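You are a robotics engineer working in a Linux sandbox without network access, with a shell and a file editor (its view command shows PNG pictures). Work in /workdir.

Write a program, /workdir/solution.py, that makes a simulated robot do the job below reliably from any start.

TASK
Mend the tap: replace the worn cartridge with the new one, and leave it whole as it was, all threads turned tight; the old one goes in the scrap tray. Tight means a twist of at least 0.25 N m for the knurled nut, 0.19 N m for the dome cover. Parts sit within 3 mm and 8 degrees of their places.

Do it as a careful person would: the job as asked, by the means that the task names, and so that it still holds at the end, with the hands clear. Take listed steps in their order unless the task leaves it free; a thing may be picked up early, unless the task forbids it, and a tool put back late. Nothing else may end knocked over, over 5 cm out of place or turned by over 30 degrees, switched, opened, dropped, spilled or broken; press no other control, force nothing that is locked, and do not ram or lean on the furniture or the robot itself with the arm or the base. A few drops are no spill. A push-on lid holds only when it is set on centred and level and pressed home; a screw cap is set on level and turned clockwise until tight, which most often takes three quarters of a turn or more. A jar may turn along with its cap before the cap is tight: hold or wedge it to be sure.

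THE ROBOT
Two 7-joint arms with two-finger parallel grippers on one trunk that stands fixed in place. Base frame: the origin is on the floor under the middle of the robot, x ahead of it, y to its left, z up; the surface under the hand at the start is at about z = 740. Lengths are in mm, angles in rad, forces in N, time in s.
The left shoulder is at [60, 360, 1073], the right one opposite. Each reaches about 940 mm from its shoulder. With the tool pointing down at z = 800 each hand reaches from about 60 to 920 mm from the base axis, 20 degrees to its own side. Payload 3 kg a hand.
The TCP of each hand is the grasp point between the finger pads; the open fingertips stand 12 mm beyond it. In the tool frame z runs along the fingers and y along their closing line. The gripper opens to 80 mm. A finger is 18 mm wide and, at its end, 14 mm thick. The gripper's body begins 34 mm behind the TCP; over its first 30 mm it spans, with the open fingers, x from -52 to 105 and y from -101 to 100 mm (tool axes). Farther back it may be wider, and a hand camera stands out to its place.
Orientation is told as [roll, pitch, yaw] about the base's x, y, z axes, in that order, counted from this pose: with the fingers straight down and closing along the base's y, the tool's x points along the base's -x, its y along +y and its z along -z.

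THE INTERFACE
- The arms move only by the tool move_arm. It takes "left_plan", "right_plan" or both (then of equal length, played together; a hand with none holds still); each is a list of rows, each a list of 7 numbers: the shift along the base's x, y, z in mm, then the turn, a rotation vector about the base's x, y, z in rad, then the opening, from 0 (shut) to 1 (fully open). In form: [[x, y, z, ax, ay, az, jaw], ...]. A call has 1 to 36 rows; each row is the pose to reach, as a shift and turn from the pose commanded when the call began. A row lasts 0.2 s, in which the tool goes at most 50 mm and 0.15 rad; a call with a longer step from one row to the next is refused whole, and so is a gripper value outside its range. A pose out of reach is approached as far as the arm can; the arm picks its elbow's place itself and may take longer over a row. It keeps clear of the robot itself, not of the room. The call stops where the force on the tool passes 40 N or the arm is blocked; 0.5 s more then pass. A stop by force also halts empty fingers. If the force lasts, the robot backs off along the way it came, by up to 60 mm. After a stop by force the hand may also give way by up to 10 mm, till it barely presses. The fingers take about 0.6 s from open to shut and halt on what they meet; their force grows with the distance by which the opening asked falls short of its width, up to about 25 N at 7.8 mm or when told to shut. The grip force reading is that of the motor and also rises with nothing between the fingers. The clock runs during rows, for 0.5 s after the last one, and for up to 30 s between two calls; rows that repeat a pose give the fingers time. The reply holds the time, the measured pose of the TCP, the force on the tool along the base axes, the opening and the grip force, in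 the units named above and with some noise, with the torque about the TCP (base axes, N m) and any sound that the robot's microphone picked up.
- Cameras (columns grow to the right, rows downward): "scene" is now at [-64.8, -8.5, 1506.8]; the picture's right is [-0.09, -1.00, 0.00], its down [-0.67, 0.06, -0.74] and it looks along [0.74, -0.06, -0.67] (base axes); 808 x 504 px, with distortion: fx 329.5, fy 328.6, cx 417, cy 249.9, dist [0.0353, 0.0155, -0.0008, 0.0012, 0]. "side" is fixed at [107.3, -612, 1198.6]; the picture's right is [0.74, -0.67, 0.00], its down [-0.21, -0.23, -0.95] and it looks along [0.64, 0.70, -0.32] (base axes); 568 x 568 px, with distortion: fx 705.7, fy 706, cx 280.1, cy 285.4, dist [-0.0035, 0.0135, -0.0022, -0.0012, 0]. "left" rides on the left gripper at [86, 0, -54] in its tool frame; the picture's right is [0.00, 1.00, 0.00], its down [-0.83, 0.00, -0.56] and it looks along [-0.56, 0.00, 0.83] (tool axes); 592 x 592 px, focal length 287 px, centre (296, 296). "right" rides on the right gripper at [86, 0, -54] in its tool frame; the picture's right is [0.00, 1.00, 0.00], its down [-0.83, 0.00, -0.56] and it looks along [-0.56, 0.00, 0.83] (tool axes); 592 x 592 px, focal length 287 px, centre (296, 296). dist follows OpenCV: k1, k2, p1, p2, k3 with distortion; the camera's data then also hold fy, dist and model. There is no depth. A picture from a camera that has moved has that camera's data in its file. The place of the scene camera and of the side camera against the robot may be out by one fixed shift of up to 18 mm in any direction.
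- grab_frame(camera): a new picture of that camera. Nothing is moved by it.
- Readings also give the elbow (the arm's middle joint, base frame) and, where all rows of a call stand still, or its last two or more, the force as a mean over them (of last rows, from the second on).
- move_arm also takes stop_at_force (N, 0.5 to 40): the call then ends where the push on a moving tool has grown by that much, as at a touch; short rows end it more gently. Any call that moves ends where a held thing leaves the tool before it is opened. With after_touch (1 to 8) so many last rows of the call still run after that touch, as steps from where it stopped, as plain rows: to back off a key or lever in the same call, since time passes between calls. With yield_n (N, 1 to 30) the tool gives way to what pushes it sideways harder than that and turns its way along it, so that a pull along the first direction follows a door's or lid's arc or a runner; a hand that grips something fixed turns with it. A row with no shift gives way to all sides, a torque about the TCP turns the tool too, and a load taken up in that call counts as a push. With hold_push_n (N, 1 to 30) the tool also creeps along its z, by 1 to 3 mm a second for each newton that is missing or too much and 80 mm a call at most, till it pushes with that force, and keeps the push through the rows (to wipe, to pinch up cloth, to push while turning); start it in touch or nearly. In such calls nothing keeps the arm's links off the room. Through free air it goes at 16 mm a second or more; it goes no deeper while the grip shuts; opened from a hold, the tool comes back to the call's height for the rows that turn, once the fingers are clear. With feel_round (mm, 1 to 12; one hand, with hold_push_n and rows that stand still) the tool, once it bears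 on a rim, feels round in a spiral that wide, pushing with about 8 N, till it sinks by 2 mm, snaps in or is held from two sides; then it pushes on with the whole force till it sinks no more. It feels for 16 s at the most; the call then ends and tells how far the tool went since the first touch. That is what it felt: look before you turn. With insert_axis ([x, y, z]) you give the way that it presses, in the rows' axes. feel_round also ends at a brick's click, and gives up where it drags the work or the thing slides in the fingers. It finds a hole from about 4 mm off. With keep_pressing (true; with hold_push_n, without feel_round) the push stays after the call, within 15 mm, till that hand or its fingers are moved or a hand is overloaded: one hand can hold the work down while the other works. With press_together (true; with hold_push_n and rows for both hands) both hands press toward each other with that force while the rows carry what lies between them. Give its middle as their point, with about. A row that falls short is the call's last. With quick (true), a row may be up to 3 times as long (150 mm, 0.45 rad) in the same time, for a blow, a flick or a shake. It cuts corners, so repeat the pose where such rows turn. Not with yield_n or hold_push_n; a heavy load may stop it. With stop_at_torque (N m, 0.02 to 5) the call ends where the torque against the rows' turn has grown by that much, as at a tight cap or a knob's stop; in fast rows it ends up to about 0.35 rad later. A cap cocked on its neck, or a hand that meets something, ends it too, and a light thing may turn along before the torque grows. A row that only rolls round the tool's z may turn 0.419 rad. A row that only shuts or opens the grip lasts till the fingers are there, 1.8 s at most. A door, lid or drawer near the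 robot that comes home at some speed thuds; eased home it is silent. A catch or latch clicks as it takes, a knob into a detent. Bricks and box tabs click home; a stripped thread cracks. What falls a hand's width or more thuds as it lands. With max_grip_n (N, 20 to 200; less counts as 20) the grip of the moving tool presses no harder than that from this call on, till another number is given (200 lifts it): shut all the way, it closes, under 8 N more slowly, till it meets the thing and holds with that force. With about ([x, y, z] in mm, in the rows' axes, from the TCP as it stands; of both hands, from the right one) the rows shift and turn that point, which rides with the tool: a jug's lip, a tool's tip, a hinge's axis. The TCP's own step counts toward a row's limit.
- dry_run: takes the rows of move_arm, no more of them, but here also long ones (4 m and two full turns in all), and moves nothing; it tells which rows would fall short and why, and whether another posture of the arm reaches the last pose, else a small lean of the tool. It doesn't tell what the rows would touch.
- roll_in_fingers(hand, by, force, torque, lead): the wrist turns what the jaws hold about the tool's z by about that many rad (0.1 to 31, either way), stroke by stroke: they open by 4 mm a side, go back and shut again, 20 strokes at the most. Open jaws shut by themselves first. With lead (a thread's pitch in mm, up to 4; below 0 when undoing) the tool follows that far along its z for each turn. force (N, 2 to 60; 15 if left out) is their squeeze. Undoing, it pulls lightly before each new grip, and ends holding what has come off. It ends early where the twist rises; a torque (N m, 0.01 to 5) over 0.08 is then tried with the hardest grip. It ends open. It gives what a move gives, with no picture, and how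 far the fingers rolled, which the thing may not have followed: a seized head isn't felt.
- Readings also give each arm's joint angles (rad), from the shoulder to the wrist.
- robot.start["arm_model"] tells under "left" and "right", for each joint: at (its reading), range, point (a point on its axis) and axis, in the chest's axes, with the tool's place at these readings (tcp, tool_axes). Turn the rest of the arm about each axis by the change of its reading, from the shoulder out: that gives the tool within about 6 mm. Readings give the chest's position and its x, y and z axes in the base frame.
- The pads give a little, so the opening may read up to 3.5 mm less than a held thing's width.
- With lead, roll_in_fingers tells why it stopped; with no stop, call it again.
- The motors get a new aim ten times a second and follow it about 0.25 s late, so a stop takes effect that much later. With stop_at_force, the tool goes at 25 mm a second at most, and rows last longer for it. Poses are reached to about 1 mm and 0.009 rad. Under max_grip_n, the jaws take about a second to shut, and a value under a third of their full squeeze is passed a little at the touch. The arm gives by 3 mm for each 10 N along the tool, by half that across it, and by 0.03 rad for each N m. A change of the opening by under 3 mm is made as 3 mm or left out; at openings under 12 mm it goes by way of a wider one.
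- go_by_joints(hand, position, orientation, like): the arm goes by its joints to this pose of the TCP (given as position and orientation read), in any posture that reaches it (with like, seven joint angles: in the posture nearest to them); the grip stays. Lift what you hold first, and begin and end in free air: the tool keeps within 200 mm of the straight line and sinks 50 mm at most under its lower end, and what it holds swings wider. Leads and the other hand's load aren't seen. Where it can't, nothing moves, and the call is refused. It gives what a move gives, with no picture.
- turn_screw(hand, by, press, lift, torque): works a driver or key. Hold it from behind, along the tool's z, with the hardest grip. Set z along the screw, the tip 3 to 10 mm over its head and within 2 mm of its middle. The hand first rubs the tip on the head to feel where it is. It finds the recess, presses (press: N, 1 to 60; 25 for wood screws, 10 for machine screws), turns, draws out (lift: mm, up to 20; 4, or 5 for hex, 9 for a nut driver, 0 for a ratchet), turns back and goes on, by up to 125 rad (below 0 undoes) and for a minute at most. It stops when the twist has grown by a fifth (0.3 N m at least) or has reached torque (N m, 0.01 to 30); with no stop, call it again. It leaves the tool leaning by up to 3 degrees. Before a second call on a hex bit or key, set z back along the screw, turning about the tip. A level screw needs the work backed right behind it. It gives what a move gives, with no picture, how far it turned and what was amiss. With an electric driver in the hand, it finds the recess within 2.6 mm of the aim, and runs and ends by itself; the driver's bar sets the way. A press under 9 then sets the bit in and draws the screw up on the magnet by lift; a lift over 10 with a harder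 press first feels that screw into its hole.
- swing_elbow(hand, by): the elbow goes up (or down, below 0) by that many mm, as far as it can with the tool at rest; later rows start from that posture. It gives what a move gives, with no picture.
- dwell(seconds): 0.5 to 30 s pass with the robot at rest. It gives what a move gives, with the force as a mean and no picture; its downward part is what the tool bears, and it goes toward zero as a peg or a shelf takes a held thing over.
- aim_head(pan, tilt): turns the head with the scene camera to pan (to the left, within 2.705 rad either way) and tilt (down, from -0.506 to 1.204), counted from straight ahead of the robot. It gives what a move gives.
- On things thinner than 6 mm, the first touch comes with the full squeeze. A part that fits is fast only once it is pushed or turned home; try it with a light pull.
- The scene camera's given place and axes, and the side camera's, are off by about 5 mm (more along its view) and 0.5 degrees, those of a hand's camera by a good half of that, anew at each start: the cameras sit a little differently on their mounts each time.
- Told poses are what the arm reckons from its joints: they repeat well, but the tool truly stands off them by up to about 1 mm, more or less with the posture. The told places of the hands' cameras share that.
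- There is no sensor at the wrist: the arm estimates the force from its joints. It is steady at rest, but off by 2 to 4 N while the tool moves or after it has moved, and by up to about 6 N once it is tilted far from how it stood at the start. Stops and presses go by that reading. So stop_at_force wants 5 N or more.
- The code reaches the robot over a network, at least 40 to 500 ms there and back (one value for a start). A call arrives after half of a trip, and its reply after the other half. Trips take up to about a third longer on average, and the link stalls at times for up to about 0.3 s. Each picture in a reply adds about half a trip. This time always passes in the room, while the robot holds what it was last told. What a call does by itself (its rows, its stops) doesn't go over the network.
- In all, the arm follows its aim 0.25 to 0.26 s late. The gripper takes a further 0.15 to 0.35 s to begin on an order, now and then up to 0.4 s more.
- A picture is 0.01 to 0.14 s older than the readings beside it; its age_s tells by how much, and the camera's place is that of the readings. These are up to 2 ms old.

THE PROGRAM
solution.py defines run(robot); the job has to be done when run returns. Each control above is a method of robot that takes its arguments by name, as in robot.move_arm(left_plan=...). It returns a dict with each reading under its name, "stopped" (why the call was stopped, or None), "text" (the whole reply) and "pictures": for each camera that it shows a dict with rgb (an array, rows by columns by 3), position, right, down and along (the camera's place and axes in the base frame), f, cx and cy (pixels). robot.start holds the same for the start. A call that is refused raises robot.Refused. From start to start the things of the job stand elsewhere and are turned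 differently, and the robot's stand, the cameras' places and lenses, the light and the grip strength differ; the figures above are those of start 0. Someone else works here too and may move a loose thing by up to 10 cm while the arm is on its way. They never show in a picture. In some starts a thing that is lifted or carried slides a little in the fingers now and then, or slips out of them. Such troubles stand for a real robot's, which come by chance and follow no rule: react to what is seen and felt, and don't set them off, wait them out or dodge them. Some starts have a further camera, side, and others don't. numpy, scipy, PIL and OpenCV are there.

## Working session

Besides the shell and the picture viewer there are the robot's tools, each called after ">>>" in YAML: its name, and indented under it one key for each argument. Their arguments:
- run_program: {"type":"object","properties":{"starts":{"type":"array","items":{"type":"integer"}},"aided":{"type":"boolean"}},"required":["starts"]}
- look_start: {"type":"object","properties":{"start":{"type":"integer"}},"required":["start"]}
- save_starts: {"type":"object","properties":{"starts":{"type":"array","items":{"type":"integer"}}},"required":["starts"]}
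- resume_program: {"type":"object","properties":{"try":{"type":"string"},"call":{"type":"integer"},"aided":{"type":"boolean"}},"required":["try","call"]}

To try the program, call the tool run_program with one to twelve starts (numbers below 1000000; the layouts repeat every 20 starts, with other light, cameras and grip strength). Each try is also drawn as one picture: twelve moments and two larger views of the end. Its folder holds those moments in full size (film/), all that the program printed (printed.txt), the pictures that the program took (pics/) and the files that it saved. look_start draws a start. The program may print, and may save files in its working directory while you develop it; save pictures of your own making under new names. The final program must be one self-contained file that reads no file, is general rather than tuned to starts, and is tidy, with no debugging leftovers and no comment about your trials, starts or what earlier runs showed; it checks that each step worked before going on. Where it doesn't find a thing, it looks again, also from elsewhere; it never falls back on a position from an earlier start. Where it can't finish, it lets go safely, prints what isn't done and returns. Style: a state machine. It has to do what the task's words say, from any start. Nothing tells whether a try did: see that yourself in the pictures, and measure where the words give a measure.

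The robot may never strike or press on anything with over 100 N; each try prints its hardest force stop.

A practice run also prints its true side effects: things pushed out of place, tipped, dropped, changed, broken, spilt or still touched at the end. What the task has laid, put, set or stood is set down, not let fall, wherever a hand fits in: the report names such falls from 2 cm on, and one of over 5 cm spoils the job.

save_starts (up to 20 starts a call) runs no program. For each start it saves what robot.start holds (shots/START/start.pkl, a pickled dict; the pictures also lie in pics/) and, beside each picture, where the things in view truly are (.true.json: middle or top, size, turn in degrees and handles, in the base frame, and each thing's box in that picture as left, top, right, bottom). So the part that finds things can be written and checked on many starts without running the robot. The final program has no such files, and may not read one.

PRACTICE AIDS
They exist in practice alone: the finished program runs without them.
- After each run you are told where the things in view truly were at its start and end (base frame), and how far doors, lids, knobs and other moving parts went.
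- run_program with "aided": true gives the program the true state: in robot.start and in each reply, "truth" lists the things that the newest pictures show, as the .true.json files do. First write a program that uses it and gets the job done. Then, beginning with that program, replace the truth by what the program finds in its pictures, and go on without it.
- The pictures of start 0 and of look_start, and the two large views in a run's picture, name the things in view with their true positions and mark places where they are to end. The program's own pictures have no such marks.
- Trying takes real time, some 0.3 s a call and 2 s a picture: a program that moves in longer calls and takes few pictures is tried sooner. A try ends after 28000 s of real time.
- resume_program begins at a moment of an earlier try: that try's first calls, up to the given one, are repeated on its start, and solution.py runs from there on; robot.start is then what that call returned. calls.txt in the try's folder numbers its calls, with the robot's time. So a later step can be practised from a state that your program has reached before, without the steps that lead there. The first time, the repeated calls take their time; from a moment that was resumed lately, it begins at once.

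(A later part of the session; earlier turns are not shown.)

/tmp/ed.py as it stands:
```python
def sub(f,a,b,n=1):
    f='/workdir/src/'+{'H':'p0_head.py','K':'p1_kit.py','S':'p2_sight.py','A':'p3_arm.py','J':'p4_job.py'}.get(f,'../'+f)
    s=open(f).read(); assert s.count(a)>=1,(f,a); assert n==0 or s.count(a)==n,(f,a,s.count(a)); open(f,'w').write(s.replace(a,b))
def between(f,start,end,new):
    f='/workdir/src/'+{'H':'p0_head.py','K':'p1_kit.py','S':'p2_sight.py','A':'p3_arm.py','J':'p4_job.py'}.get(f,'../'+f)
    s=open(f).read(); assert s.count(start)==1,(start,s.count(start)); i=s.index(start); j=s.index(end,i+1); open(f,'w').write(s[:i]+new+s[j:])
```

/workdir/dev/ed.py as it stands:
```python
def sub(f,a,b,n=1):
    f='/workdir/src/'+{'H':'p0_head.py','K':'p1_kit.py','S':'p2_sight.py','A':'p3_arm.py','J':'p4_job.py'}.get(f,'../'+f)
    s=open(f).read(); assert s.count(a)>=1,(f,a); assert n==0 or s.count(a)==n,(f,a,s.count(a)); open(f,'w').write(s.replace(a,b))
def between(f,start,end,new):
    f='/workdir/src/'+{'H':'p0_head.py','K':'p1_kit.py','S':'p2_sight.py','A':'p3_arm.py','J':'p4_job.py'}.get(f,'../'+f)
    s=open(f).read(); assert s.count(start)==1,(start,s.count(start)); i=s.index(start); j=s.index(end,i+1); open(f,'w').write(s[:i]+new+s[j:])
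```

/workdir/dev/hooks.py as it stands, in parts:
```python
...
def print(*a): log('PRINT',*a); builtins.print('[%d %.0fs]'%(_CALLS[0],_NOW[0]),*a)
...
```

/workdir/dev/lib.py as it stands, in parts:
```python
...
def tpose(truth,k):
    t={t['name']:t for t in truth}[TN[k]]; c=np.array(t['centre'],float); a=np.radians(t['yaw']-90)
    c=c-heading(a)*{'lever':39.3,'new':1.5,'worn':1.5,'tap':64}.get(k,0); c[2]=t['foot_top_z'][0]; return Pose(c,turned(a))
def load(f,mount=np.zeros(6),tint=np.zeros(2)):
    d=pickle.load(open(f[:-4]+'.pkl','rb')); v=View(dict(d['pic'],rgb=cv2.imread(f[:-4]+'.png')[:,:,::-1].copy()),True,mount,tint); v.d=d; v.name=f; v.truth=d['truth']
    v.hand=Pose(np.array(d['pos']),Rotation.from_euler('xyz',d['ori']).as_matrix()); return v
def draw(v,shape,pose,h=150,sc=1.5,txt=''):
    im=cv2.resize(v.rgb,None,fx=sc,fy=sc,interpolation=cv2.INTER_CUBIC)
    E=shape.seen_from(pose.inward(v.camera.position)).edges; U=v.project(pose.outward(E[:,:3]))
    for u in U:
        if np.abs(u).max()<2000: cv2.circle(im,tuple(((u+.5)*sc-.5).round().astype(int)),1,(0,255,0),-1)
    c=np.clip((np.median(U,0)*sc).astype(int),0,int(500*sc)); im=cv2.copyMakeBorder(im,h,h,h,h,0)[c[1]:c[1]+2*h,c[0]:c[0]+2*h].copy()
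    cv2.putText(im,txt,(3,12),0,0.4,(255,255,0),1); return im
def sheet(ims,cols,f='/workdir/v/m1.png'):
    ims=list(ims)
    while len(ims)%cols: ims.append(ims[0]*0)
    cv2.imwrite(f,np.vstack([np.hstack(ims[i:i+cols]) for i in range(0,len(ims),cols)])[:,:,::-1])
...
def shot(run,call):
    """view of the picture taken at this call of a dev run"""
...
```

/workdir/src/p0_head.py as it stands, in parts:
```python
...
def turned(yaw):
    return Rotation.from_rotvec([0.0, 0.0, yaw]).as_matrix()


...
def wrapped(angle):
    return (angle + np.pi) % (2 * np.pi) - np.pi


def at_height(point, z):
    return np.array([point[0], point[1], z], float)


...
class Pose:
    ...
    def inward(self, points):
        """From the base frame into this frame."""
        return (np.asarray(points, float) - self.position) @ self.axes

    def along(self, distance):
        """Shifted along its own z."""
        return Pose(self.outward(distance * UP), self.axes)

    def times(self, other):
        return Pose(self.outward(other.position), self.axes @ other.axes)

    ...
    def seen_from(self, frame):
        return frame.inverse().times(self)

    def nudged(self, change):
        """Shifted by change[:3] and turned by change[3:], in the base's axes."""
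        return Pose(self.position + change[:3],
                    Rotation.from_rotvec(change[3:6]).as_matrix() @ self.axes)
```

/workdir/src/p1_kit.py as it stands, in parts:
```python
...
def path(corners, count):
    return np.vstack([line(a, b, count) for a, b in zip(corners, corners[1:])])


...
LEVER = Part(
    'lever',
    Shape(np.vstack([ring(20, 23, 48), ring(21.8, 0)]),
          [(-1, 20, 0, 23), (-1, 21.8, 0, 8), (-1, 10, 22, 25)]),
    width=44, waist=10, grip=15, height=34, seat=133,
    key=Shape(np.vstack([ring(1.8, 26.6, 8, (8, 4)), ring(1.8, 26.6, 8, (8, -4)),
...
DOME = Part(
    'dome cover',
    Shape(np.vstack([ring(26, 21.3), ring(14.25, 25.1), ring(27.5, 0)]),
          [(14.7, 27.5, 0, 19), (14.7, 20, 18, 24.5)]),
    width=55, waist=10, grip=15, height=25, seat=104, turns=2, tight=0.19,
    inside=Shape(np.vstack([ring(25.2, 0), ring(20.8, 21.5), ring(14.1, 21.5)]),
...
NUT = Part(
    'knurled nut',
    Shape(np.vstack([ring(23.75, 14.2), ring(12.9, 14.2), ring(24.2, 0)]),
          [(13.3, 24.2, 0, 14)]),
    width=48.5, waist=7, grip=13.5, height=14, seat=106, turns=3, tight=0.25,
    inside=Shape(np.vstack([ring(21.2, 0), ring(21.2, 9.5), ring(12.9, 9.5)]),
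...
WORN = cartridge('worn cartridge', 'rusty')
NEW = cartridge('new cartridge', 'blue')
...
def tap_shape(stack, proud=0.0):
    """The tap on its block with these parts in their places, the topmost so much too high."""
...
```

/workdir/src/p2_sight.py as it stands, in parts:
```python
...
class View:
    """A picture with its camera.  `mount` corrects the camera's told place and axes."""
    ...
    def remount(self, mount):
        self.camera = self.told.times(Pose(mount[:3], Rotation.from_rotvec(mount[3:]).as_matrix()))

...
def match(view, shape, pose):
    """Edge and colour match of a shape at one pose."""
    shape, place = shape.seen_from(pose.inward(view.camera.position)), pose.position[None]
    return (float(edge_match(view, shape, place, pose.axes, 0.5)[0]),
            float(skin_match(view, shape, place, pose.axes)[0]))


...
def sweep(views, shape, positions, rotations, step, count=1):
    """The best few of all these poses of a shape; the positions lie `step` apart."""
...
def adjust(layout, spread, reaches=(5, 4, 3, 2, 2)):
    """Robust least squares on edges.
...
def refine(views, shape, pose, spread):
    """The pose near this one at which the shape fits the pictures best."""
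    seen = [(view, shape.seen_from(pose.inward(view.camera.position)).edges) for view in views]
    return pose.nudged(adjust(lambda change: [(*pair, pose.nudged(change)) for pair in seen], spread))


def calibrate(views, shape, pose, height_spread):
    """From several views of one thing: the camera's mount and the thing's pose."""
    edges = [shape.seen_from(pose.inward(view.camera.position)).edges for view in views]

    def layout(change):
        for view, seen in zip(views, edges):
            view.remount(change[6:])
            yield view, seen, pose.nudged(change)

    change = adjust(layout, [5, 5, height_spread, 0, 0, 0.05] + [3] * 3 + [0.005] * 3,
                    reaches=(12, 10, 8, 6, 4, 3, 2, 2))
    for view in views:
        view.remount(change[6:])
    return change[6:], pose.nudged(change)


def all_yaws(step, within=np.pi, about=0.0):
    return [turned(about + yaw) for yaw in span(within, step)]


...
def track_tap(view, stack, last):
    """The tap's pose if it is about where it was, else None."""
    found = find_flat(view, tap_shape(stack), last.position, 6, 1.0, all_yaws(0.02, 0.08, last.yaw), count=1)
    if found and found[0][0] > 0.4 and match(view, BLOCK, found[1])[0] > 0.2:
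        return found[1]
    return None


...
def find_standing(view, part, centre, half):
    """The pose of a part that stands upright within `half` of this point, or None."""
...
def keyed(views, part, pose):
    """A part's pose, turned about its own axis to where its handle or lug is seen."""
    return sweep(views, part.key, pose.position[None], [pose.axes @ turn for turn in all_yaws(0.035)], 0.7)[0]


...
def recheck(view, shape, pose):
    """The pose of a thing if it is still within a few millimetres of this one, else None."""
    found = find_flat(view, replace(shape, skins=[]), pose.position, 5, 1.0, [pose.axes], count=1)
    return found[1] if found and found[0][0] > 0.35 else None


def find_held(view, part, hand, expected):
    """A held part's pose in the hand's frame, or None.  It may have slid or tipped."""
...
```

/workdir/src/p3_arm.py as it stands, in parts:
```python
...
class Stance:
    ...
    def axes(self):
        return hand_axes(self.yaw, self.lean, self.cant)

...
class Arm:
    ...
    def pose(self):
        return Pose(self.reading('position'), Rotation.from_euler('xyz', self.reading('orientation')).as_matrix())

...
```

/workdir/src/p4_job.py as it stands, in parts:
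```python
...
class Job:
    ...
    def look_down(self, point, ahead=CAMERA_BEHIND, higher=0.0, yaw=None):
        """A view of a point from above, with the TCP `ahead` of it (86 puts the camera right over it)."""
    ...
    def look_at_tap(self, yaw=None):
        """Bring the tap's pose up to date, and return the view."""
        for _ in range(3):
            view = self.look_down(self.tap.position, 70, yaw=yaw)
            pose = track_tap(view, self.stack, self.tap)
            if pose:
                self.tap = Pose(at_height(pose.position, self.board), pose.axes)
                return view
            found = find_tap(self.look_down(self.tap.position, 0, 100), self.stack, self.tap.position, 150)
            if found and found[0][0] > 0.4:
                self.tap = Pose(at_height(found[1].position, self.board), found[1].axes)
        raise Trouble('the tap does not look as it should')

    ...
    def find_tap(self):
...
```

```bash
cd /workdir; cat > /tmp/cal1.py <<'E'
exec(open('/workdir/dev/lib.py').read())
from multiprocessing import Pool
full=[WORN,NUT,DOME,LEVER]; shape=tap_shape(full)
S=pickle.load(open('/tmp/calsets.pkl','rb'))
def q(vs,pose): return np.array([match(v,shape,pose)[0] for v in vs])
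def one(o):
    vs=[View(p,True,np.zeros(6),o['tint']) for p in o['pics']]; t0=time.process_time()
    m1,p1=calibrate(vs,shape,Pose(*o['rough']),10); q1=q(vs,p1)
    m2,p2=calibrate(vs,shape,Pose(at_height(p1.position,752.2),p1.axes),.3); q2=q(vs,p2)
    k=np.array([1,1,1,1e3,1e3,1e3])
    return '%-13s %s z%.1f q %.2f | %s err %s q %.2f min %.2f  %.1fs'%(o['run'],np.round(m1*k,1),p1.position[2],q1.mean(),np.round(m2*k,1),np.round((p2.position-o['true'][0])[:2],1),q2.mean(),q2.min(),time.process_time()-t0)
if __name__=='__main__':
    with Pool(2) as p: print('\n'.join(p.map(one,S)))
E
time python /tmp/cal1.py
```

```text
034_start40   [ 0.5  4.   2.3 -1.7 -5.6  6.4] z759.4 q 0.65 | [ 0.5  0.1  8.2 -1.7 -5.8  6.7] err [0.2 0.9] q 0.65 min 0.60  0.5s
034_start41   [-1.9 -0.3 -0.7  2.5  4.4  3.8] z753.1 q 0.72 | [-1.9 -0.8 -0.   2.5  4.2  4.2] err [-0.9  0.2] q 0.72 min 0.63  0.4s
034_start42   [ 0.3  0.7  1.8 -2.   1.1  0.3] z756.7 q 0.69 | [ 0.3 -1.8  5.5 -2.   1.3  0.2] err [-0.1 -1.3] q 0.69 min 0.62  0.4s
034_start43   [-0.1  1.   2.  -1.2  0.5  1.4] z753.7 q 0.67 | [-0.1  0.1  3.2 -1.2  0.6  1.2] err [-0.9  0.1] q 0.67 min 0.58  0.4s
034_start44   [-2.2 -1.8  0.2 -2.3 -4.   3.8] z750.8 q 0.69 | [-2.2 -1.1 -0.9 -2.3 -4.   3.7] err [-0.5  1. ] q 0.69 min 0.57  0.4s
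034_start45   [-0.1 -1.4 -0.7 -3.2  0.8  1.8] z747.8 q 0.68 | [-0.1  1.  -4.3 -3.   1.   0.8] err [ 0.8 -0.8] q 0.68 min 0.62  0.4s
034_start46   [ 0.6  0.8  0.6 -4.4  4.8 -2.5] z755.0 q 0.66 | [ 0.6 -0.7  2.8 -4.5  4.8 -2.8] err [ 0.1 -1. ] q 0.66 min 0.59  0.4s
034_start47   [-1.1  0.7  1.9  1.3 -2.3  2.6] z754.0 q 0.66 | [-1.1 -0.3  3.4  1.3 -2.3  2.6] err [ 0.2 -0.8] q 0.66 min 0.59  0.5s
034_start48   [ 1.2 -1.8 -2.8 -0.3  2.4  8. ] z750.3 q 0.68 | [ 1.2 -0.7 -4.4 -0.3  2.5  7.9] err [-0.6  0.3] q 0.68 min 0.61  0.5s
034_start49   [ 3.7 -2.2 -2.4 -3.6 -1.1  2.3] z752.6 q 0.68 | [ 3.7 -2.4 -2.1 -3.6 -1.   2. ] err [-0.6 -0.7] q 0.68 min 0.59  0.4s
034_start50   [-1.8 -0.3  0.3  0.7 -0.3 -0.9] z755.0 q 0.69 | [-1.8 -1.9  2.6  0.7 -0.3 -0.7] err [1.2 0. ] q 0.69 min 0.62  0.5s
034_start51   [-1.9  0.3 -0.6 -0.1 -2.9  3.3] z756.7 q 0.66 | [-2.  -2.2  3.1  0.  -2.8  3.9] err [0.2 1.5] q 0.67 min 0.60  0.4s
041_start10   [ 2.  -2.2 -1.9  2.5  5.1  0.9] z750.0 q 0.68 | [ 2.  -1.  -3.6  2.4  5.1  0.8] err [0.6 0.4] q 0.68 min 0.64  0.4s
041_start12   [ 2.8  2.3  2.1  3.3 -0.5  7. ] z755.4 q 0.67 | [ 2.8  0.5  4.7  3.3 -0.5  7.1] err [ 0.6 -0.4] q 0.67 min 0.61  0.5s
041_start13   [ 0.8  0.4 -1.3  0.2 -2.5  0.3] z751.0 q 0.69 | [ 0.8  1.  -2.3  0.1 -2.5  0.2] err [1.1 0.9] q 0.69 min 0.61  0.4s
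041_start14   [ 2.1 -1.3 -2.5 -0.5 -4.5 -0.9] z750.1 q 0.66 | [ 2.  -0.2 -4.2 -0.4 -4.5 -1. ] err [0.2 1. ] q 0.66 min 0.60  0.4s
041_start16   [-3.4  2.9  2.8 -1.  -0.5  5.4] z756.8 q 0.67 | [-3.4  0.4  6.6 -1.1 -0.6  5.5] err [ 0.3 -0.3] q 0.67 min 0.61  0.4s
041_start19   [-1.7  0.5 -1.8  1.4  5.9 -6.1] z752.6 q 0.68 | [-1.7  0.3 -1.4  1.4  5.8 -6.2] err [-0.9 -1.4] q 0.68 min 0.63  0.4s
041_start2    [1.1 1.2 0.7 0.8 6.5 0.5] z755.4 q 0.67 | [ 1.1 -0.6  3.3  0.8  6.6  0.4] err [ 0.3 -0.7] q 0.67 min 0.59  0.4s
041_start3    [-0.7  3.2  2.5 -7.4 -2.3  3.2] z752.0 q 0.66 | [-0.7  3.3  2.4 -7.4 -2.4  3.4] err [ 0.6 -0.8] q 0.66 min 0.57  0.4s
041_start4    [ 0.2 -1.1 -2.9 -1.9 -1.4  1.4] z752.3 q 0.67 | [ 0.2 -1.1 -2.8 -1.8 -1.3  1.1] err [-0.5  0.4] q 0.67 min 0.58  0.4s
041_start7    [ 1.9  1.3  1.1  4.4 -2.3  4.2] z756.1 q 0.70 | [ 1.9 -0.9  4.3  4.4 -2.3  4.1] err [0.9 0.4] q 0.70 min 0.63  0.4s
041_start8    [2.6 2.9 4.4 1.9 2.3 5.8] z754.9 q 0.68 | [2.6 1.4 6.6 1.9 2.3 5.7] err [0.9 0.3] q 0.68 min 0.60  0.5s
041_start9    [-6.3  0.5 -1.5 -6.7  7.9 -2.6] z750.5 q 0.69 | [-6.3  1.4 -2.8 -6.6  7.8 -2.4] err [-0.6 -0.3] q 0.69 min 0.61  0.4s
044_start72   [ 1.3 -0.1  1.2  0.7  4.3  4.8] z751.9 q 0.67 | [1.3 0.1 1.  0.7 4.3 5.1] err [-1.1 -0.3] q 0.67 min 0.63  0.4s
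044_start73   [-0.6  1.5  1.  -5.   5.  -5.1] z753.9 q 0.70 | [-0.6  0.5  2.4 -5.   5.  -5.2] err [-0.9  0.4] q 0.70 min 0.63  0.4s
044_start74   [ 0.7  1.5  3.2  0.5 -1.3  2.5] z755.0 q 0.67 | [ 0.6 -0.   5.5  0.6 -1.1  2.2] err [-0.5  0.3] q 0.67 min 0.61  0.4s
044_start75   [ 0.5  5.1  2.5  6.5 -0.8  5.4] z754.2 q 0.67 | [ 0.5  4.   4.1  6.5 -0.9  5.7] err [-0.8 -0.8] q 0.68 min 0.58  0.4s
044_start76   [ 0.2 -2.3 -1.1 -1.3 -1.1  3.7] z753.4 q 0.69 | [ 0.2 -3.  -0.1 -1.3 -1.   3.6] err [-0.  -0.5] q 0.69 min 0.62  0.4s
044_start77   [-2.  -2.9 -0.7  1.4  2.2  1.6] z752.1 q 0.69 | [-2.  -2.9 -0.7  1.3  2.2  1.6] err [-0.2  0.4] q 0.69 min 0.65  0.4s
044_start78   [-1.1  0.1 -2.1  0.6 -3.3  3.8] z752.9 q 0.66 | [-1.1 -0.3 -1.5  0.6 -3.3  3.8] err [-0.7  0.1] q 0.66 min 0.60  0.4s
044_start80   [ 0.7 -2.1 -2.1  3.2 -4.   4.1] z754.0 q 0.68 | [ 0.7 -3.1 -0.6  3.1 -4.3  5.3] err [ 1.  -0.5] q 0.68 min 0.60  0.4s
044_start81   [-1.7  5.5  4.8  0.5 -1.1  1.7] z752.2 q 0.70 | [-1.7  5.5  4.8  0.5 -1.2  1.9] err [-0.1 -1.4] q 0.70 min 0.61  0.5s
044_start82   [-0.2  2.6  2.5 -3.4  1.4 -3.6] z759.3 q 0.68 | [-0.2 -1.3  8.3 -3.3  1.4 -3.4] err [-0.9  0.6] q 0.68 min 0.61  0.4s
044_start83   [-3.3 -0.1 -1.5  2.6 -0.9  5. ] z746.8 q 0.68 | [-3.3  2.9 -5.9  2.6 -0.8  4.7] err [-1.1 -0.1] q 0.69 min 0.63  0.5s
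045_start84   [ 0.2 -1.7 -1.   3.8 -3.4  3.3] z754.1 q 0.68 | [ 0.2 -2.8  0.5  3.8 -3.3  3.2] err [0.2 0.5] q 0.68 min 0.60  0.4s
045_start85   [-4.   0.3 -0.7  4.6 -1.2  1.3] z753.7 q 0.68 | [-4.  -0.4  0.5  4.7 -1.2  1.3] err [-0.5 -0.4] q 0.68 min 0.61  0.4s
045_start86   [ 1.3  1.6  1.1 -5.9 -2.4 -0.6] z750.8 q 0.65 | [ 1.3  2.4 -0.  -5.9 -2.5 -0.5] err [ 0.3 -0.8] q 0.65 min 0.59  0.5s
045_start87   [ 2.7 -1.8 -0.  -3.6 -1.3 -3.1] z749.6 q 0.67 | [ 2.6 -0.4 -2.1 -3.7 -1.4 -2.9] err [-0.3 -0.1] q 0.67 min 0.61  0.5s
045_start88   [ 0.2  0.3  1.7 -0.9  1.5  6.8] z751.3 q 0.65 | [ 0.2  0.7  1.  -1.   1.5  6.6] err [ 0.4 -0.6] q 0.65 min 0.58  0.5s
045_start89   [ 0.9 -4.2 -1.5 -5.8  1.7  4.7] z748.6 q 0.67 | [ 0.9 -2.2 -4.4 -5.8  1.6  4.9] err [0.5 0.5] q 0.67 min 0.61  0.4s
045_start90   [-2.7  1.1  3.3 -2.5  0.5 -4.6] z757.4 q 0.66 | [-2.7 -1.8  7.6 -2.5  0.5 -4.6] err [-0.5 -1.6] q 0.66 min 0.59  0.4s
045_start91   [ 0.   0.7  1.7  0.1 -1.9 -1.9] z753.7 q 0.67 | [ 0.  -0.2  3.   0.1 -1.9 -1.8] err [-0.5  0.2] q 0.67 min 0.61  0.4s
049_start0    [ 2.2  0.8  0.9 -2.4 -0.1  2.8] z751.6 q 0.69 | [ 2.2  1.1  0.5 -2.4 -0.2  2.7] err [-0.2 -0.7] q 0.69 min 0.63  0.4s
049_start1    [ 2.5  2.8  1.6 -2.9 -0.8 -0.1] z753.8 q 0.69 | [ 2.6  1.9  2.9 -3.  -1.   0.2] err [ 0.3 -0.9] q 0.69 min 0.63  0.4s
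049_start11   [-0.5 -2.5 -1.5 -4.4  1.7 -0.9] z748.3 q 0.69 | [-0.5 -0.3 -4.7 -4.5  1.5 -0.3] err [ 0.1 -0.1] q 0.69 min 0.62  0.4s
049_start18   [ 2.2  2.   2.  -1.7  3.7  9.1] z758.9 q 0.65 | [ 2.2 -1.8  7.5 -1.8  3.6  9.3] err [0.2 1. ] q 0.65 min 0.60  0.4s
049_start5    [ 1.   0.5  0.7 -1.7 -0.1  5.3] z748.3 q 0.67 | [ 1.   2.6 -2.6 -1.8  0.   5.1] err [-0.1  0.3] q 0.67 min 0.61  0.4s
049_start6    [ 1.  -0.7  0.8  3.3  1.7  0.5] z750.0 q 0.68 | [ 1.   0.5 -1.   3.2  1.9  0.5] err [ 1.  -0.9] q 0.68 min 0.63  0.4s
051_start100  [ 1.4 -0.6 -0.2 -1.6  4.7 -2.8] z748.5 q 0.69 | [ 1.4  1.5 -3.2 -1.6  4.6 -2.7] err [-1.3 -0.5] q 0.68 min 0.60  0.4s
051_start101  [ 2.7  1.7  0.7 -1.4 -4.6  3.4] z754.9 q 0.67 | [ 2.7  0.2  2.8 -1.4 -4.7  3.5] err [ 0.2 -0.8] q 0.67 min 0.60  0.4s
051_start102  [-0.9 -3.3 -0.9 -0.3  4.7  1.4] z755.7 q 0.68 | [-0.9 -5.2  1.9 -0.3  4.8  1.2] err [-0.4 -0.7] q 0.68 min 0.59  0.4s
051_start103  [ 1.9 -3.4 -1.4 -1.1  1.6 -1. ] z750.6 q 0.68 | [ 1.9 -2.6 -2.7 -1.3  1.7 -1.5] err [ 0.6 -0.3] q 0.68 min 0.61  0.4s
051_start92   [ 0.4  1.5  2.5 -1.1  2.1  4. ] z753.9 q 0.68 | [ 0.4  0.6  3.8 -1.1  2.   4.2] err [-0.3 -0.7] q 0.68 min 0.63  0.4s
051_start93   [-0.7 -0.1  0.4  0.3  0.1  4.1] z749.8 q 0.68 | [-0.7  1.2 -1.6  0.2  0.1  4.1] err [-1.2 -0.3] q 0.68 min 0.62  0.4s
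051_start94   [ 1.   0.4  0.1 -5.   4.  -3.2] z753.0 q 0.68 | [ 1.  -0.   0.8 -4.9  4.3 -3.3] err [-1.   0.5] q 0.69 min 0.64  0.4s
051_start95   [-0.   0.1  0.1  1.4 -3.2 -2.6] z751.2 q 0.65 | [-0.   0.7 -0.7  1.4 -3.3 -2.7] err [ 0.1 -0.5] q 0.65 min 0.59  0.5s
051_start96   [ 0.1  0.9 -0.  -2.7  2.4  3.7] z756.7 q 0.68 | [ 0.2 -1.5  3.6 -2.8  2.3  3.9] err [-0.4  0.4] q 0.68 min 0.60  0.5s
051_start97   [ 4.2  1.5 -0.9 -1.4  3.5 -0.5] z754.1 q 0.68 | [ 4.2  0.4  0.6 -1.5  3.5 -0.4] err [-0.9 -0.6] q 0.68 min 0.63  0.5s
051_start98   [ 4.   2.3  0.2 -4.1 -4.  -3.4] z752.8 q 0.68 | [ 4.   2.   0.7 -3.9 -4.  -3.3] err [ 0.6 -0.3] q 0.68 min 0.61  0.4s
051_start99   [ 4.3 -5.6 -3.7  0.7 -3.3  3.8] z749.7 q 0.69 | [ 3.   1.7 -2.9 24.6  0.7  5.5] err [0.1 0.3] q 0.47 min 0.34  0.4s
real	0m25.871s
user	0m38.644s
sys	0m3.484s
```

```bash
cd /workdir; cat > /tmp/cal2.py <<'E'
exec(open('/workdir/dev/lib.py').read())
from multiprocessing import Pool
full=[WORN,NUT,DOME,LEVER]; shape=tap_shape(full)
S=pickle.load(open('/tmp/calsets.pkl','rb'))
def q(vs,pose): return np.array([match(v,shape,pose)[0] for v in vs])
def cal(views,pose,hs,reaches):
    for v in views: v.remount(np.zeros(6))
    edges=[shape.seen_from(pose.inward(view.camera.position)).edges for view in views]
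    def layout(change):
        for view,seen in zip(views,edges):
            view.remount(change[6:]); yield view,seen,pose.nudged(change)
    c=adjust(layout,[5,5,hs,0,0,.05]+[3]*3+[.005]*3,reaches)
    for v in views: v.remount(c[6:])
    return q(views,pose.nudged(c)).mean()
SCH=[(12,10,8,6,4,3,2,2),(20,16,12,10,8,6,4,3,2,2),(28,24,20,16,12,10,8,6,4,3,2,2),(12,12,12,10,10,8,8,6,6,4,3,2,2),(20,20,16,16,12,12,10,8,6,4,3,2,2)]
def one(a):
    i,seed=a; o=S[i]; rng=np.random.default_rng(seed*100+i); e=np.r_[rng.normal(0,2.5,3),rng.normal(0,.004,3)]*(seed>0)
    vs=[View(p,True,np.zeros(6),o['tint']) for p in o['pics']]
    for v in vs: v.remount(e); v.told=v.camera; v.remount(np.zeros(6))
    f=find_tap(vs[0],full,o['true'][0],120)
    if not f: return None
    rough=Pose(at_height(f[1].position,752.2),f[1].axes); true=Pose(o['true'][0]+[0,0,.2],o['true'][1])
    return [cal(vs,p,.3,s) for p in (rough,true) for s in SCH]
if __name__=='__main__':
    A=[(i,s) for s in range(3) for i in range(len(S))]
    with Pool(2) as p: R=p.map(one,A)
    Q=np.array([r for r in R if r]); bad=Q<Q.max(1,keepdims=True)-.04
    print(len(Q),'trapped',bad.sum(0),'none good',(Q.max(1)<.62).sum())
    for a,r in zip(A,R):
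        if r and min(r)<.62: print(S[a[0]]['run'],a[1],np.round(r,2))
E
time timeout 575 python /tmp/cal2.py
```

```text
183 trapped [13  1  1  1  1 18  1  0  1  0] none good 0
051_start99 0 [0.69 0.69 0.69 0.69 0.69 0.47 0.69 0.69 0.69 0.69]
034_start42 1 [0.69 0.69 0.69 0.69 0.69 0.46 0.69 0.69 0.69 0.69]
034_start45 1 [0.68 0.68 0.68 0.68 0.68 0.48 0.68 0.68 0.68 0.68]
034_start48 1 [0.42 0.68 0.68 0.68 0.68 0.47 0.68 0.68 0.68 0.68]
034_start49 1 [0.68 0.68 0.68 0.68 0.68 0.47 0.68 0.68 0.68 0.68]
041_start10 1 [0.44 0.68 0.68 0.68 0.68 0.68 0.68 0.68 0.68 0.68]
041_start8 1 [0.38 0.68 0.68 0.68 0.68 0.63 0.68 0.68 0.68 0.67]
044_start73 1 [0.27 0.7  0.7  0.71 0.71 0.31 0.71 0.7  0.71 0.7 ]
044_start75 1 [0.44 0.68 0.68 0.68 0.68 0.48 0.68 0.68 0.68 0.68]
044_start80 1 [0.68 0.68 0.68 0.68 0.68 0.47 0.68 0.68 0.68 0.68]
045_start87 1 [0.44 0.67 0.67 0.67 0.67 0.67 0.67 0.67 0.67 0.67]
051_start99 1 [0.41 0.69 0.69 0.69 0.69 0.46 0.69 0.69 0.69 0.69]
034_start45 2 [0.68 0.68 0.68 0.68 0.68 0.49 0.68 0.68 0.68 0.68]
041_start3 2 [0.36 0.66 0.66 0.66 0.66 0.66 0.66 0.66 0.66 0.66]
044_start77 2 [0.69 0.69 0.69 0.69 0.69 0.47 0.69 0.69 0.69 0.69]
044_start80 2 [0.38 0.68 0.68 0.68 0.68 0.36 0.48 0.68 0.48 0.68]
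045_start84 2 [0.39 0.68 0.68 0.68 0.68 0.42 0.68 0.68 0.68 0.68]
045_start85 2 [0.68 0.68 0.69 0.69 0.69 0.46 0.68 0.69 0.69 0.68]
051_start100 2 [0.68 0.68 0.68 0.68 0.68 0.47 0.68 0.68 0.68 0.68]
051_start102 2 [0.53 0.68 0.68 0.68 0.68 0.45 0.68 0.68 0.68 0.68]
051_start95 2 [0.08 0.08 0.07 0.08 0.08 0.65 0.65 0.65 0.65 0.65]
051_start99 2 [0.47 0.69 0.69 0.69 0.69 0.47 0.69 0.69 0.69 0.69]
real	5m28.732s
user	10m25.479s
sys	0m7.084s
```

```bash
cd /workdir; grep -h ' CAL ' runs/0[2-5]*/log.txt | python -c "
import sys,re,numpy as np
R=[]
for l in sys.stdin:
    q=np.array(eval(l[l.rindex('['):])); R.append((np.median(q),q.mean(),q.min(),l.split()[3],int(l.split()[0])))
R.sort()
for r in R[:12]: print(np.round(r[:3],2),r[3:])
print(len(R),sum(r[3]=='right' for r in R))
print([ (round(r[0],2),r[4]) for r in R if r[3]=='right'][:30])
"
```

```text
[0.53 0.46 0.2 ] ('right', 402)
[0.62 0.53 0.21] ('right', 464)
[0.62 0.65 0.6 ] ('left', 16)
[0.62 0.65 0.6 ] ('left', 26)
[0.62 0.65 0.61] ('left', 16)
[0.62 0.65 0.61] ('left', 26)
[0.62 0.66 0.6 ] ('left', 26)
[0.62 0.66 0.6 ] ('left', 16)
[0.62 0.66 0.6 ] ('left', 16)
[0.63 0.65 0.6 ] ('left', 16)
[0.63 0.65 0.6 ] ('left', 26)
[0.63 0.65 0.62] ('left', 26)
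151 31
[(np.float64(0.53), 402), (np.float64(0.62), 464), (np.float64(0.65), 55), (np.float64(0.66), 291), (np.float64(0.67), 55), (np.float64(0.67), 56), (np.float64(0.68), 55), (np.float64(0.68), 58), (np.float64(0.71), 668), (np.float64(0.71), 239), (np.float64(0.71), 266), (np.float64(0.71), 258), (np.float64(0.71), 232), (np.float64(0.71), 234), (np.float64(0.71), 286), (np.float64(0.72), 333), (np.float64(0.73), 250), (np.float64(0.73), 234), (np.float64(0.73), 189), (np.float64(0.74), 287), (np.float64(0.76), 154), (np.float64(0.76), 157), (np.float64(0.78), 319), (np.float64(0.78), 264), (np.float64(0.78), 437), (np.float64(0.79), 148), (np.float64(0.79), 285), (np.float64(0.79), 293), (np.float64(0.8), 499), (np.float64(0.81), 236)]
```

```bash
cd /workdir; cat > /tmp/e1.py <<'E'
exec(open('/tmp/ed.py').read())
sub('S','''    change = adjust(layout, [5, 5, height_spread, 0, 0, 0.05] + [3] * 3 + [0.005] * 3,
                    reaches=(12, 10, 8, 6, 4, 3, 2, 2))
''','''    def agreement(change):
        return sum(match(view, shape, moved)[0] for view, _, moved in layout(change))

    spread = [5, 5, height_spread, 0, 0, 0.05] + [3] * 3 + [0.005] * 3
    reaches = (28, 24, 20, 16, 12, 10, 8, 6, 4, 3, 2, 2)
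    change = max((adjust(layout, spread, reaches[first:]) for first in (0, 2, 4)), key=agreement)
''')
sub('J','''        for _ in range(3):
            view = self.look_down(self.tap.position, 70, yaw=yaw)
''','''        yaw = self.arm.yaw if yaw is None else yaw
        for turn in (0.0, 0.9, -0.9):
            view = self.look_down(self.tap.position, 70, yaw=yaw + turn)
''')
E
python /tmp/e1.py; python /tmp/cal1.py | awk '{print}' | cut -c1-150 | sed -n '1p;25p;50p;61p'; python /tmp/cal1.py | grep -o 'q [0-9.]* min [0-9.]*' | sort | head -3; ls runs/051_start100/pics | grep png | sort -n | tail -7; tail -42 runs/051_start100/calls.txt | tr '\n' ';'
```

```text
034_start40   [ 0.5  4.   2.3 -1.8 -5.7  6.5] z759.4 q 0.65 | [ 0.5  0.1  8.2 -1.7 -5.7  6.5] err [0.2 0.9] q 0.65 min 0.60  1.4s
044_start72   [ 1.3 -0.1  1.3  0.7  4.3  4.8] z751.8 q 0.67 | [1.3 0.1 0.9 0.7 4.4 5.1] err [-1.1 -0.3] q 0.67 min 0.63  1.0s
051_start100  [ 1.4 -0.6 -0.2 -1.6  4.7 -2.8] z748.5 q 0.69 | [ 1.4  1.5 -3.2 -1.6  4.6 -2.7] err [-1.3 -0.5] q 0.68 min 0.60  1.4s
051_start99   [ 4.3 -5.6 -3.8  0.9 -3.2  3.8] z749.8 q 0.69 | [ 4.3 -4.2 -5.8  0.8 -3.3  3.9] err [0.3 0.2] q 0.69 min 0.61  1.0s
q 0.65 min 0.58
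q 0.65 min 0.59
q 0.65 min 0.59
546_left.png
549_left.png
553_left.png
558_left.png
562_left.png
565_left.png
597_left.png
507 715.8 s move_arm;508 716.9 s move_arm;509 717.0 s grab_frame;510 717.2 s dry_run;511 719.1 s move_arm;512 723.9 s move_arm;513 724.0 s grab_frame;514 725.1 s move_arm;515 726.1 s move_arm;516 726.1 s grab_frame;517 727.2 s move_arm;518 730.8 s move_arm;519 732.3 s move_arm;520 733.6 s move_arm;521 734.9 s move_arm;522 736.0 s move_arm;523 737.2 s move_arm;524 738.4 s move_arm;525 739.5 s move_arm;526 740.7 s move_arm;527 741.9 s move_arm;528 743.0 s move_arm;529 744.2 s move_arm;530 745.4 s move_arm;531 746.5 s move_arm;532 747.7 s move_arm;533 750.3 s move_arm;534 751.8 s move_arm;535 752.7 s move_arm;536 754.8 s move_arm;537 755.6 s move_arm;538 758.1 s move_arm;539 760.0 s move_arm;540 761.2 s move_arm;541 762.0 s move_arm;542 763.6 s move_arm;543 764.9 s move_arm;544 765.6 s move_arm;545 765.8 s dry_run;546 766.7 s move_arm;547 766.8 s grab_frame;548 771.7 s move_arm;
```

```bash
cd /workdir; cat > /tmp/d100.py <<'E'
exec(open('/workdir/dev/lib.py').read())
S={o['run']:o for o in pickle.load(open('/tmp/calsets.pkl','rb'))}
full=[WORN,NUT,DOME,LEVER]; done=[NEW,NUT,DOME,LEVER]
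ims=[]
for r in ['051_start%d'%i for i in range(92,104)]+['045_start88']:
    o=S[r]; vs=[View(p,True,np.zeros(6),o['tint']) for p in o['pics']]
    m,tap=calibrate(vs,tap_shape(full),Pose(o['true'][0]+[0,0,.2],o['true'][1]),.3)
    R='/workdir/runs/%s/pics/'%r
    names=sorted([f[:-4] for f in os.listdir(R) if f.endswith('left.png')],key=lambda n:int(n.split('_')[0]))
    def V(n):
        p=json.load(open(R+n+'.json')); p['rgb']=cv2.imread(R+n+'.png')[:,:,::-1].copy(); return View(p,True,m,o['tint'])
    v=V(names[-1]); t=track_tap(v,done,tap); t=Pose(at_height(t.position,752.2),t.axes); w=t.along(LEVER.seat)
    f=refine([v],LEVER.whole,w,[.3,.3,3,0,0,.1])
    print(r,'tap yaw %.1f'%(np.degrees(wrapped(t.yaw-np.pi))-90),'lever vs tap %.1f'%np.degrees(wrapped(f.yaw-w.yaw)),'dz %.1f'%(f.position-w.position)[2],np.round([match(v,LEVER.whole,w)[0],match(v,LEVER.whole,f)[0]],2))
    if r.endswith('100'):
        ims.append(draw(v,LEVER.whole,f,h=300,sc=1.5,txt='end fit')); 
        for n in names[-3:-1]:
            u=V(n); ims.append(cv2.resize(cv2.imread(R+n+'.png')[:,:,::-1],(600,600)))
sheet(ims,3)
E
python /tmp/d100.py
```

```text
051_start92 tap yaw -90.5 lever vs tap -0.0 dz -0.2 [0.8  0.83]
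051_start93 tap yaw -89.0 lever vs tap -0.1 dz -0.7 [0.78 0.79]
051_start94 tap yaw -89.2 lever vs tap -0.2 dz 0.3 [0.77 0.81]
051_start95 tap yaw -89.7 lever vs tap 0.1 dz 0.4 [0.8  0.77]
051_start96 tap yaw -89.6 lever vs tap 0.2 dz -0.6 [0.81 0.83]
051_start97 tap yaw -90.5 lever vs tap 0.5 dz -0.2 [0.78 0.81]
051_start98 tap yaw -90.7 lever vs tap -0.1 dz 0.3 [0.8  0.83]
051_start99 tap yaw -88.6 lever vs tap 0.0 dz -0.0 [0.78 0.79]
051_start100 tap yaw -88.6 lever vs tap 0.1 dz -0.0 [0.74 0.76]
051_start101 tap yaw -90.6 lever vs tap -0.0 dz -0.0 [0.82 0.81]
051_start102 tap yaw -90.2 lever vs tap 0.3 dz -0.0 [0.72 0.77]
051_start103 tap yaw -91.2 lever vs tap -0.0 dz 0.2 [0.74 0.75]
045_start88 tap yaw -90.3 lever vs tap -0.4 dz 0.4 [0.83 0.81]
```

View /workdir/v/m1.png

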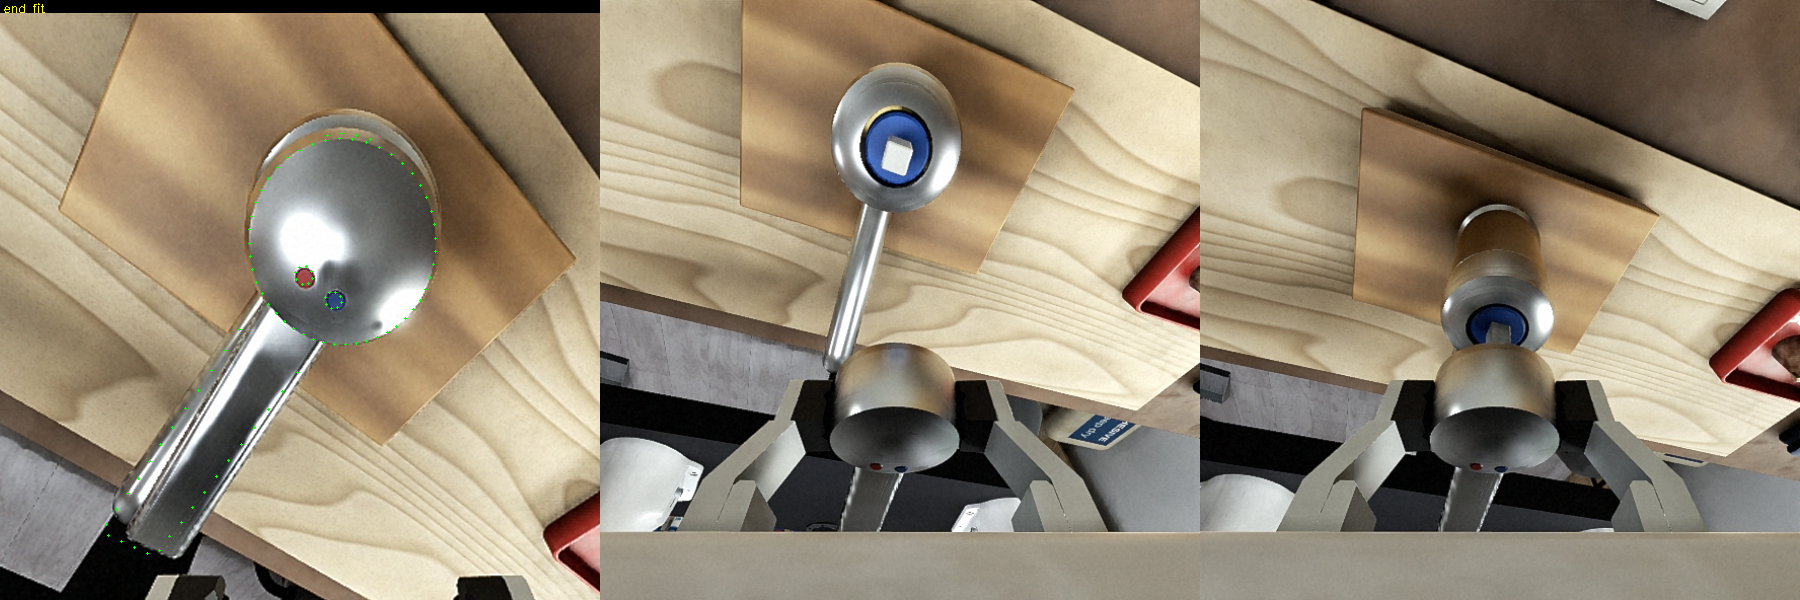

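```bash
cd /workdir; cat > /tmp/d100b.py <<'E'
exec(open('/workdir/dev/lib.py').read())
S={o['run']:o for o in pickle.load(open('/tmp/calsets.pkl','rb'))}
full=[WORN,NUT,DOME,LEVER]; done=[NEW,NUT,DOME,LEVER]
r='051_start100'
o=S[r]; vs=[View(p,True,np.zeros(6),o['tint']) for p in o['pics']]
m,tap=calibrate(vs,tap_shape(full),Pose(o['true'][0]+[0,0,.2],o['true'][1]),.3)
R='/workdir/runs/%s/pics/'%r
names=sorted([f[:-4] for f in os.listdir(R) if f.endswith('left.png')],key=lambda n:int(n.split('_')[0]))
def V(n):
    p=json.load(open(R+n+'.json')); p['rgb']=cv2.imread(R+n+'.png')[:,:,::-1].copy(); return View(p,True,m,o['tint'])
print(names[-8:])
def hand_of(v):
    T=np.array([[0,1,0],[-.83,0,-.56],[-.56,0,.83]]).T; T=Rotation.from_matrix(T).as_matrix()
    tool=v.told.axes@T.T; pos=v.told.position-tool@np.array([86,0,-54.]); return Pose(pos,tool@np.diag([-1,1,-1.]))
ims=[]
v=V(names[-6]); p=find_standing(v,LEVER,at_height(v.camera.position,752.2),120); print('locate',p.position,np.degrees(p.yaw)); ims.append(draw(v,LEVER.whole,p,h=250,sc=1.3,txt=names[-6]))
v=V(names[-5]); p2=recheck(v,LEVER.whole,p); print('recheck',p2.position,np.degrees(p2.yaw)); ims.append(draw(v,LEVER.whole,p2,h=250,sc=1.3,txt=names[-5]))
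h=hand_of(v); held=Pose(np.array([0,0,-15.]),turned(p2.yaw-h.yaw)); print('held yaw',np.degrees(held.yaw))
for n in names[-4:-1]:
    v=V(n); h=hand_of(v); f=find_held(v,LEVER,h,held); P=h.times(f)
    k=sweep([v],LEVER.key,P.position[None],[P.axes@t for t in all_yaws(.01,.15)],.7)[0]
    print(n,f.position,'lever yaw by model %.1f by key %.1f'%(np.degrees(P.yaw),np.degrees(k.yaw)))
    ims.append(draw(v,LEVER.whole,P,h=250,sc=2.5,txt=n))
v=V(names[-1]); t=track_tap(v,done,tap); w=Pose(at_height(t.position,752.2),t.axes).along(LEVER.seat)
k=refine([v],LEVER.whole,keyed([v],LEVER,w),[.3,.3,3,0,0,.05]); print('end',np.degrees(t.yaw),np.degrees(k.yaw),k.position-w.position); ims.append(draw(v,LEVER.whole,k,h=250,sc=1.2,txt='end'))
sheet(ims,3)
E
python /tmp/d100b.py
```

```text
['500_left', '546_left', '549_left', '553_left', '558_left', '562_left', '565_left', '597_left']
locate [567.12 314.72 752.15] -38.609331762601215
recheck [568.03 315.21 751.87] -38.609331762601215
held yaw -17.540755647115837
558_left [  1.3    0.09 -15.48] lever yaw by model -38.6 by key -38.6
562_left [  1.07   0.14 -15.69] lever yaw by model -178.9 by key -176.6
565_left [  1.07   0.1  -15.71] lever yaw by model -178.4 by key -177.3
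end -178.63332320012694 -175.86255496026607 [ 0.04  0.04 -0.05]
```

View /workdir/v/m1.png

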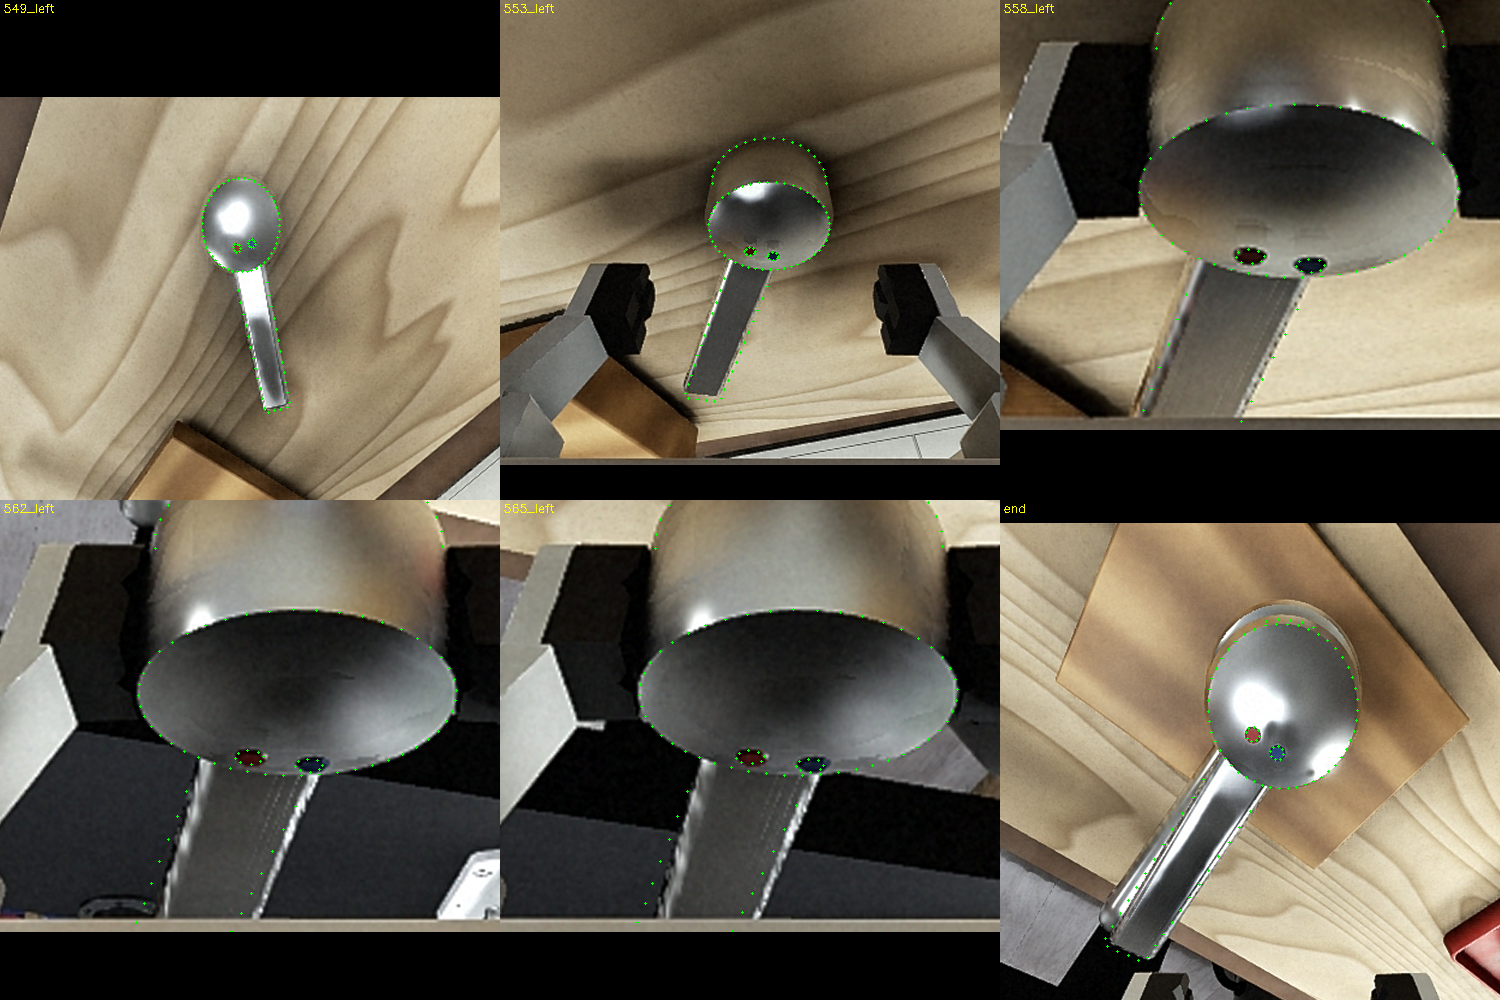

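```bash
cd /workdir; cat > /tmp/held0.py <<'E'
exec(open('/workdir/dev/lib.py').read())
from multiprocessing import Pool
def jobs():
    for d in sorted(glob.glob('/workdir/runs/0[2-4]*')):
        if not os.path.exists(d+'/log.txt'): continue
        for l in open(d+'/log.txt'):
            if ' HELD lever True' in l and 'ERR' in l and 'stale' not in l: yield os.path.basename(d),int(l.split()[0])
def one(a):
    try: v=shot(*a)
    except Exception as e: return None
    if not v.truth or not v.held or v.part is not LEVER: return None
    try: t=tpose(v.truth,'lever')
    except KeyError: return None
    f=find_held(v,LEVER,v.hand,v.held)
    if f is None: return None
    P=v.hand.times(f); v.grains.clear()
    pic=json.load(open(v.file[:-4]+'.json'))
    return dict(a=a,file=v.file,pic=pic,mount=v.m['mount'],tint=v.m['tint'],P=(P.position,P.axes),true=t.yaw,heldyaw=f.yaw,stack=len(v.stack),first=WORN in v.stack)
if __name__=='__main__':
    J=list(jobs()); print(len(J))
    with Pool(2) as p: R=[r for r in p.map(one,J) if r]
    pickle.dump(R,open('/tmp/heldsets.pkl','wb'))
    e=np.array([np.degrees(wrapped(Pose(*r['P']).yaw-r['true'])) for r in R]); print(len(R),np.round(np.sort(e),1))
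E
time timeout 570 python /tmp/held0.py
```

```text
115
55 [-1.8 -1.8 -1.8 -1.4 -1.3 -1.3 -1.3 -1.2 -1.2 -1.  -1.  -0.9 -0.8 -0.6 -0.5 -0.4 -0.3 -0.3 -0.3 -0.3 -0.3 -0.2 -0.2 -0.2 -0.2 -0.2 -0.1 -0.  -0.  -0.   0.   0.1  0.1
  0.1  0.2  0.2  0.3  0.4  0.5  0.5  0.5  0.6  0.6  0.6  0.6  0.7  0.8  1.   1.   1.1  1.4  1.5  1.6  1.7  2.9]
real	0m4.518s
user	0m7.179s
sys	0m0.724s
```

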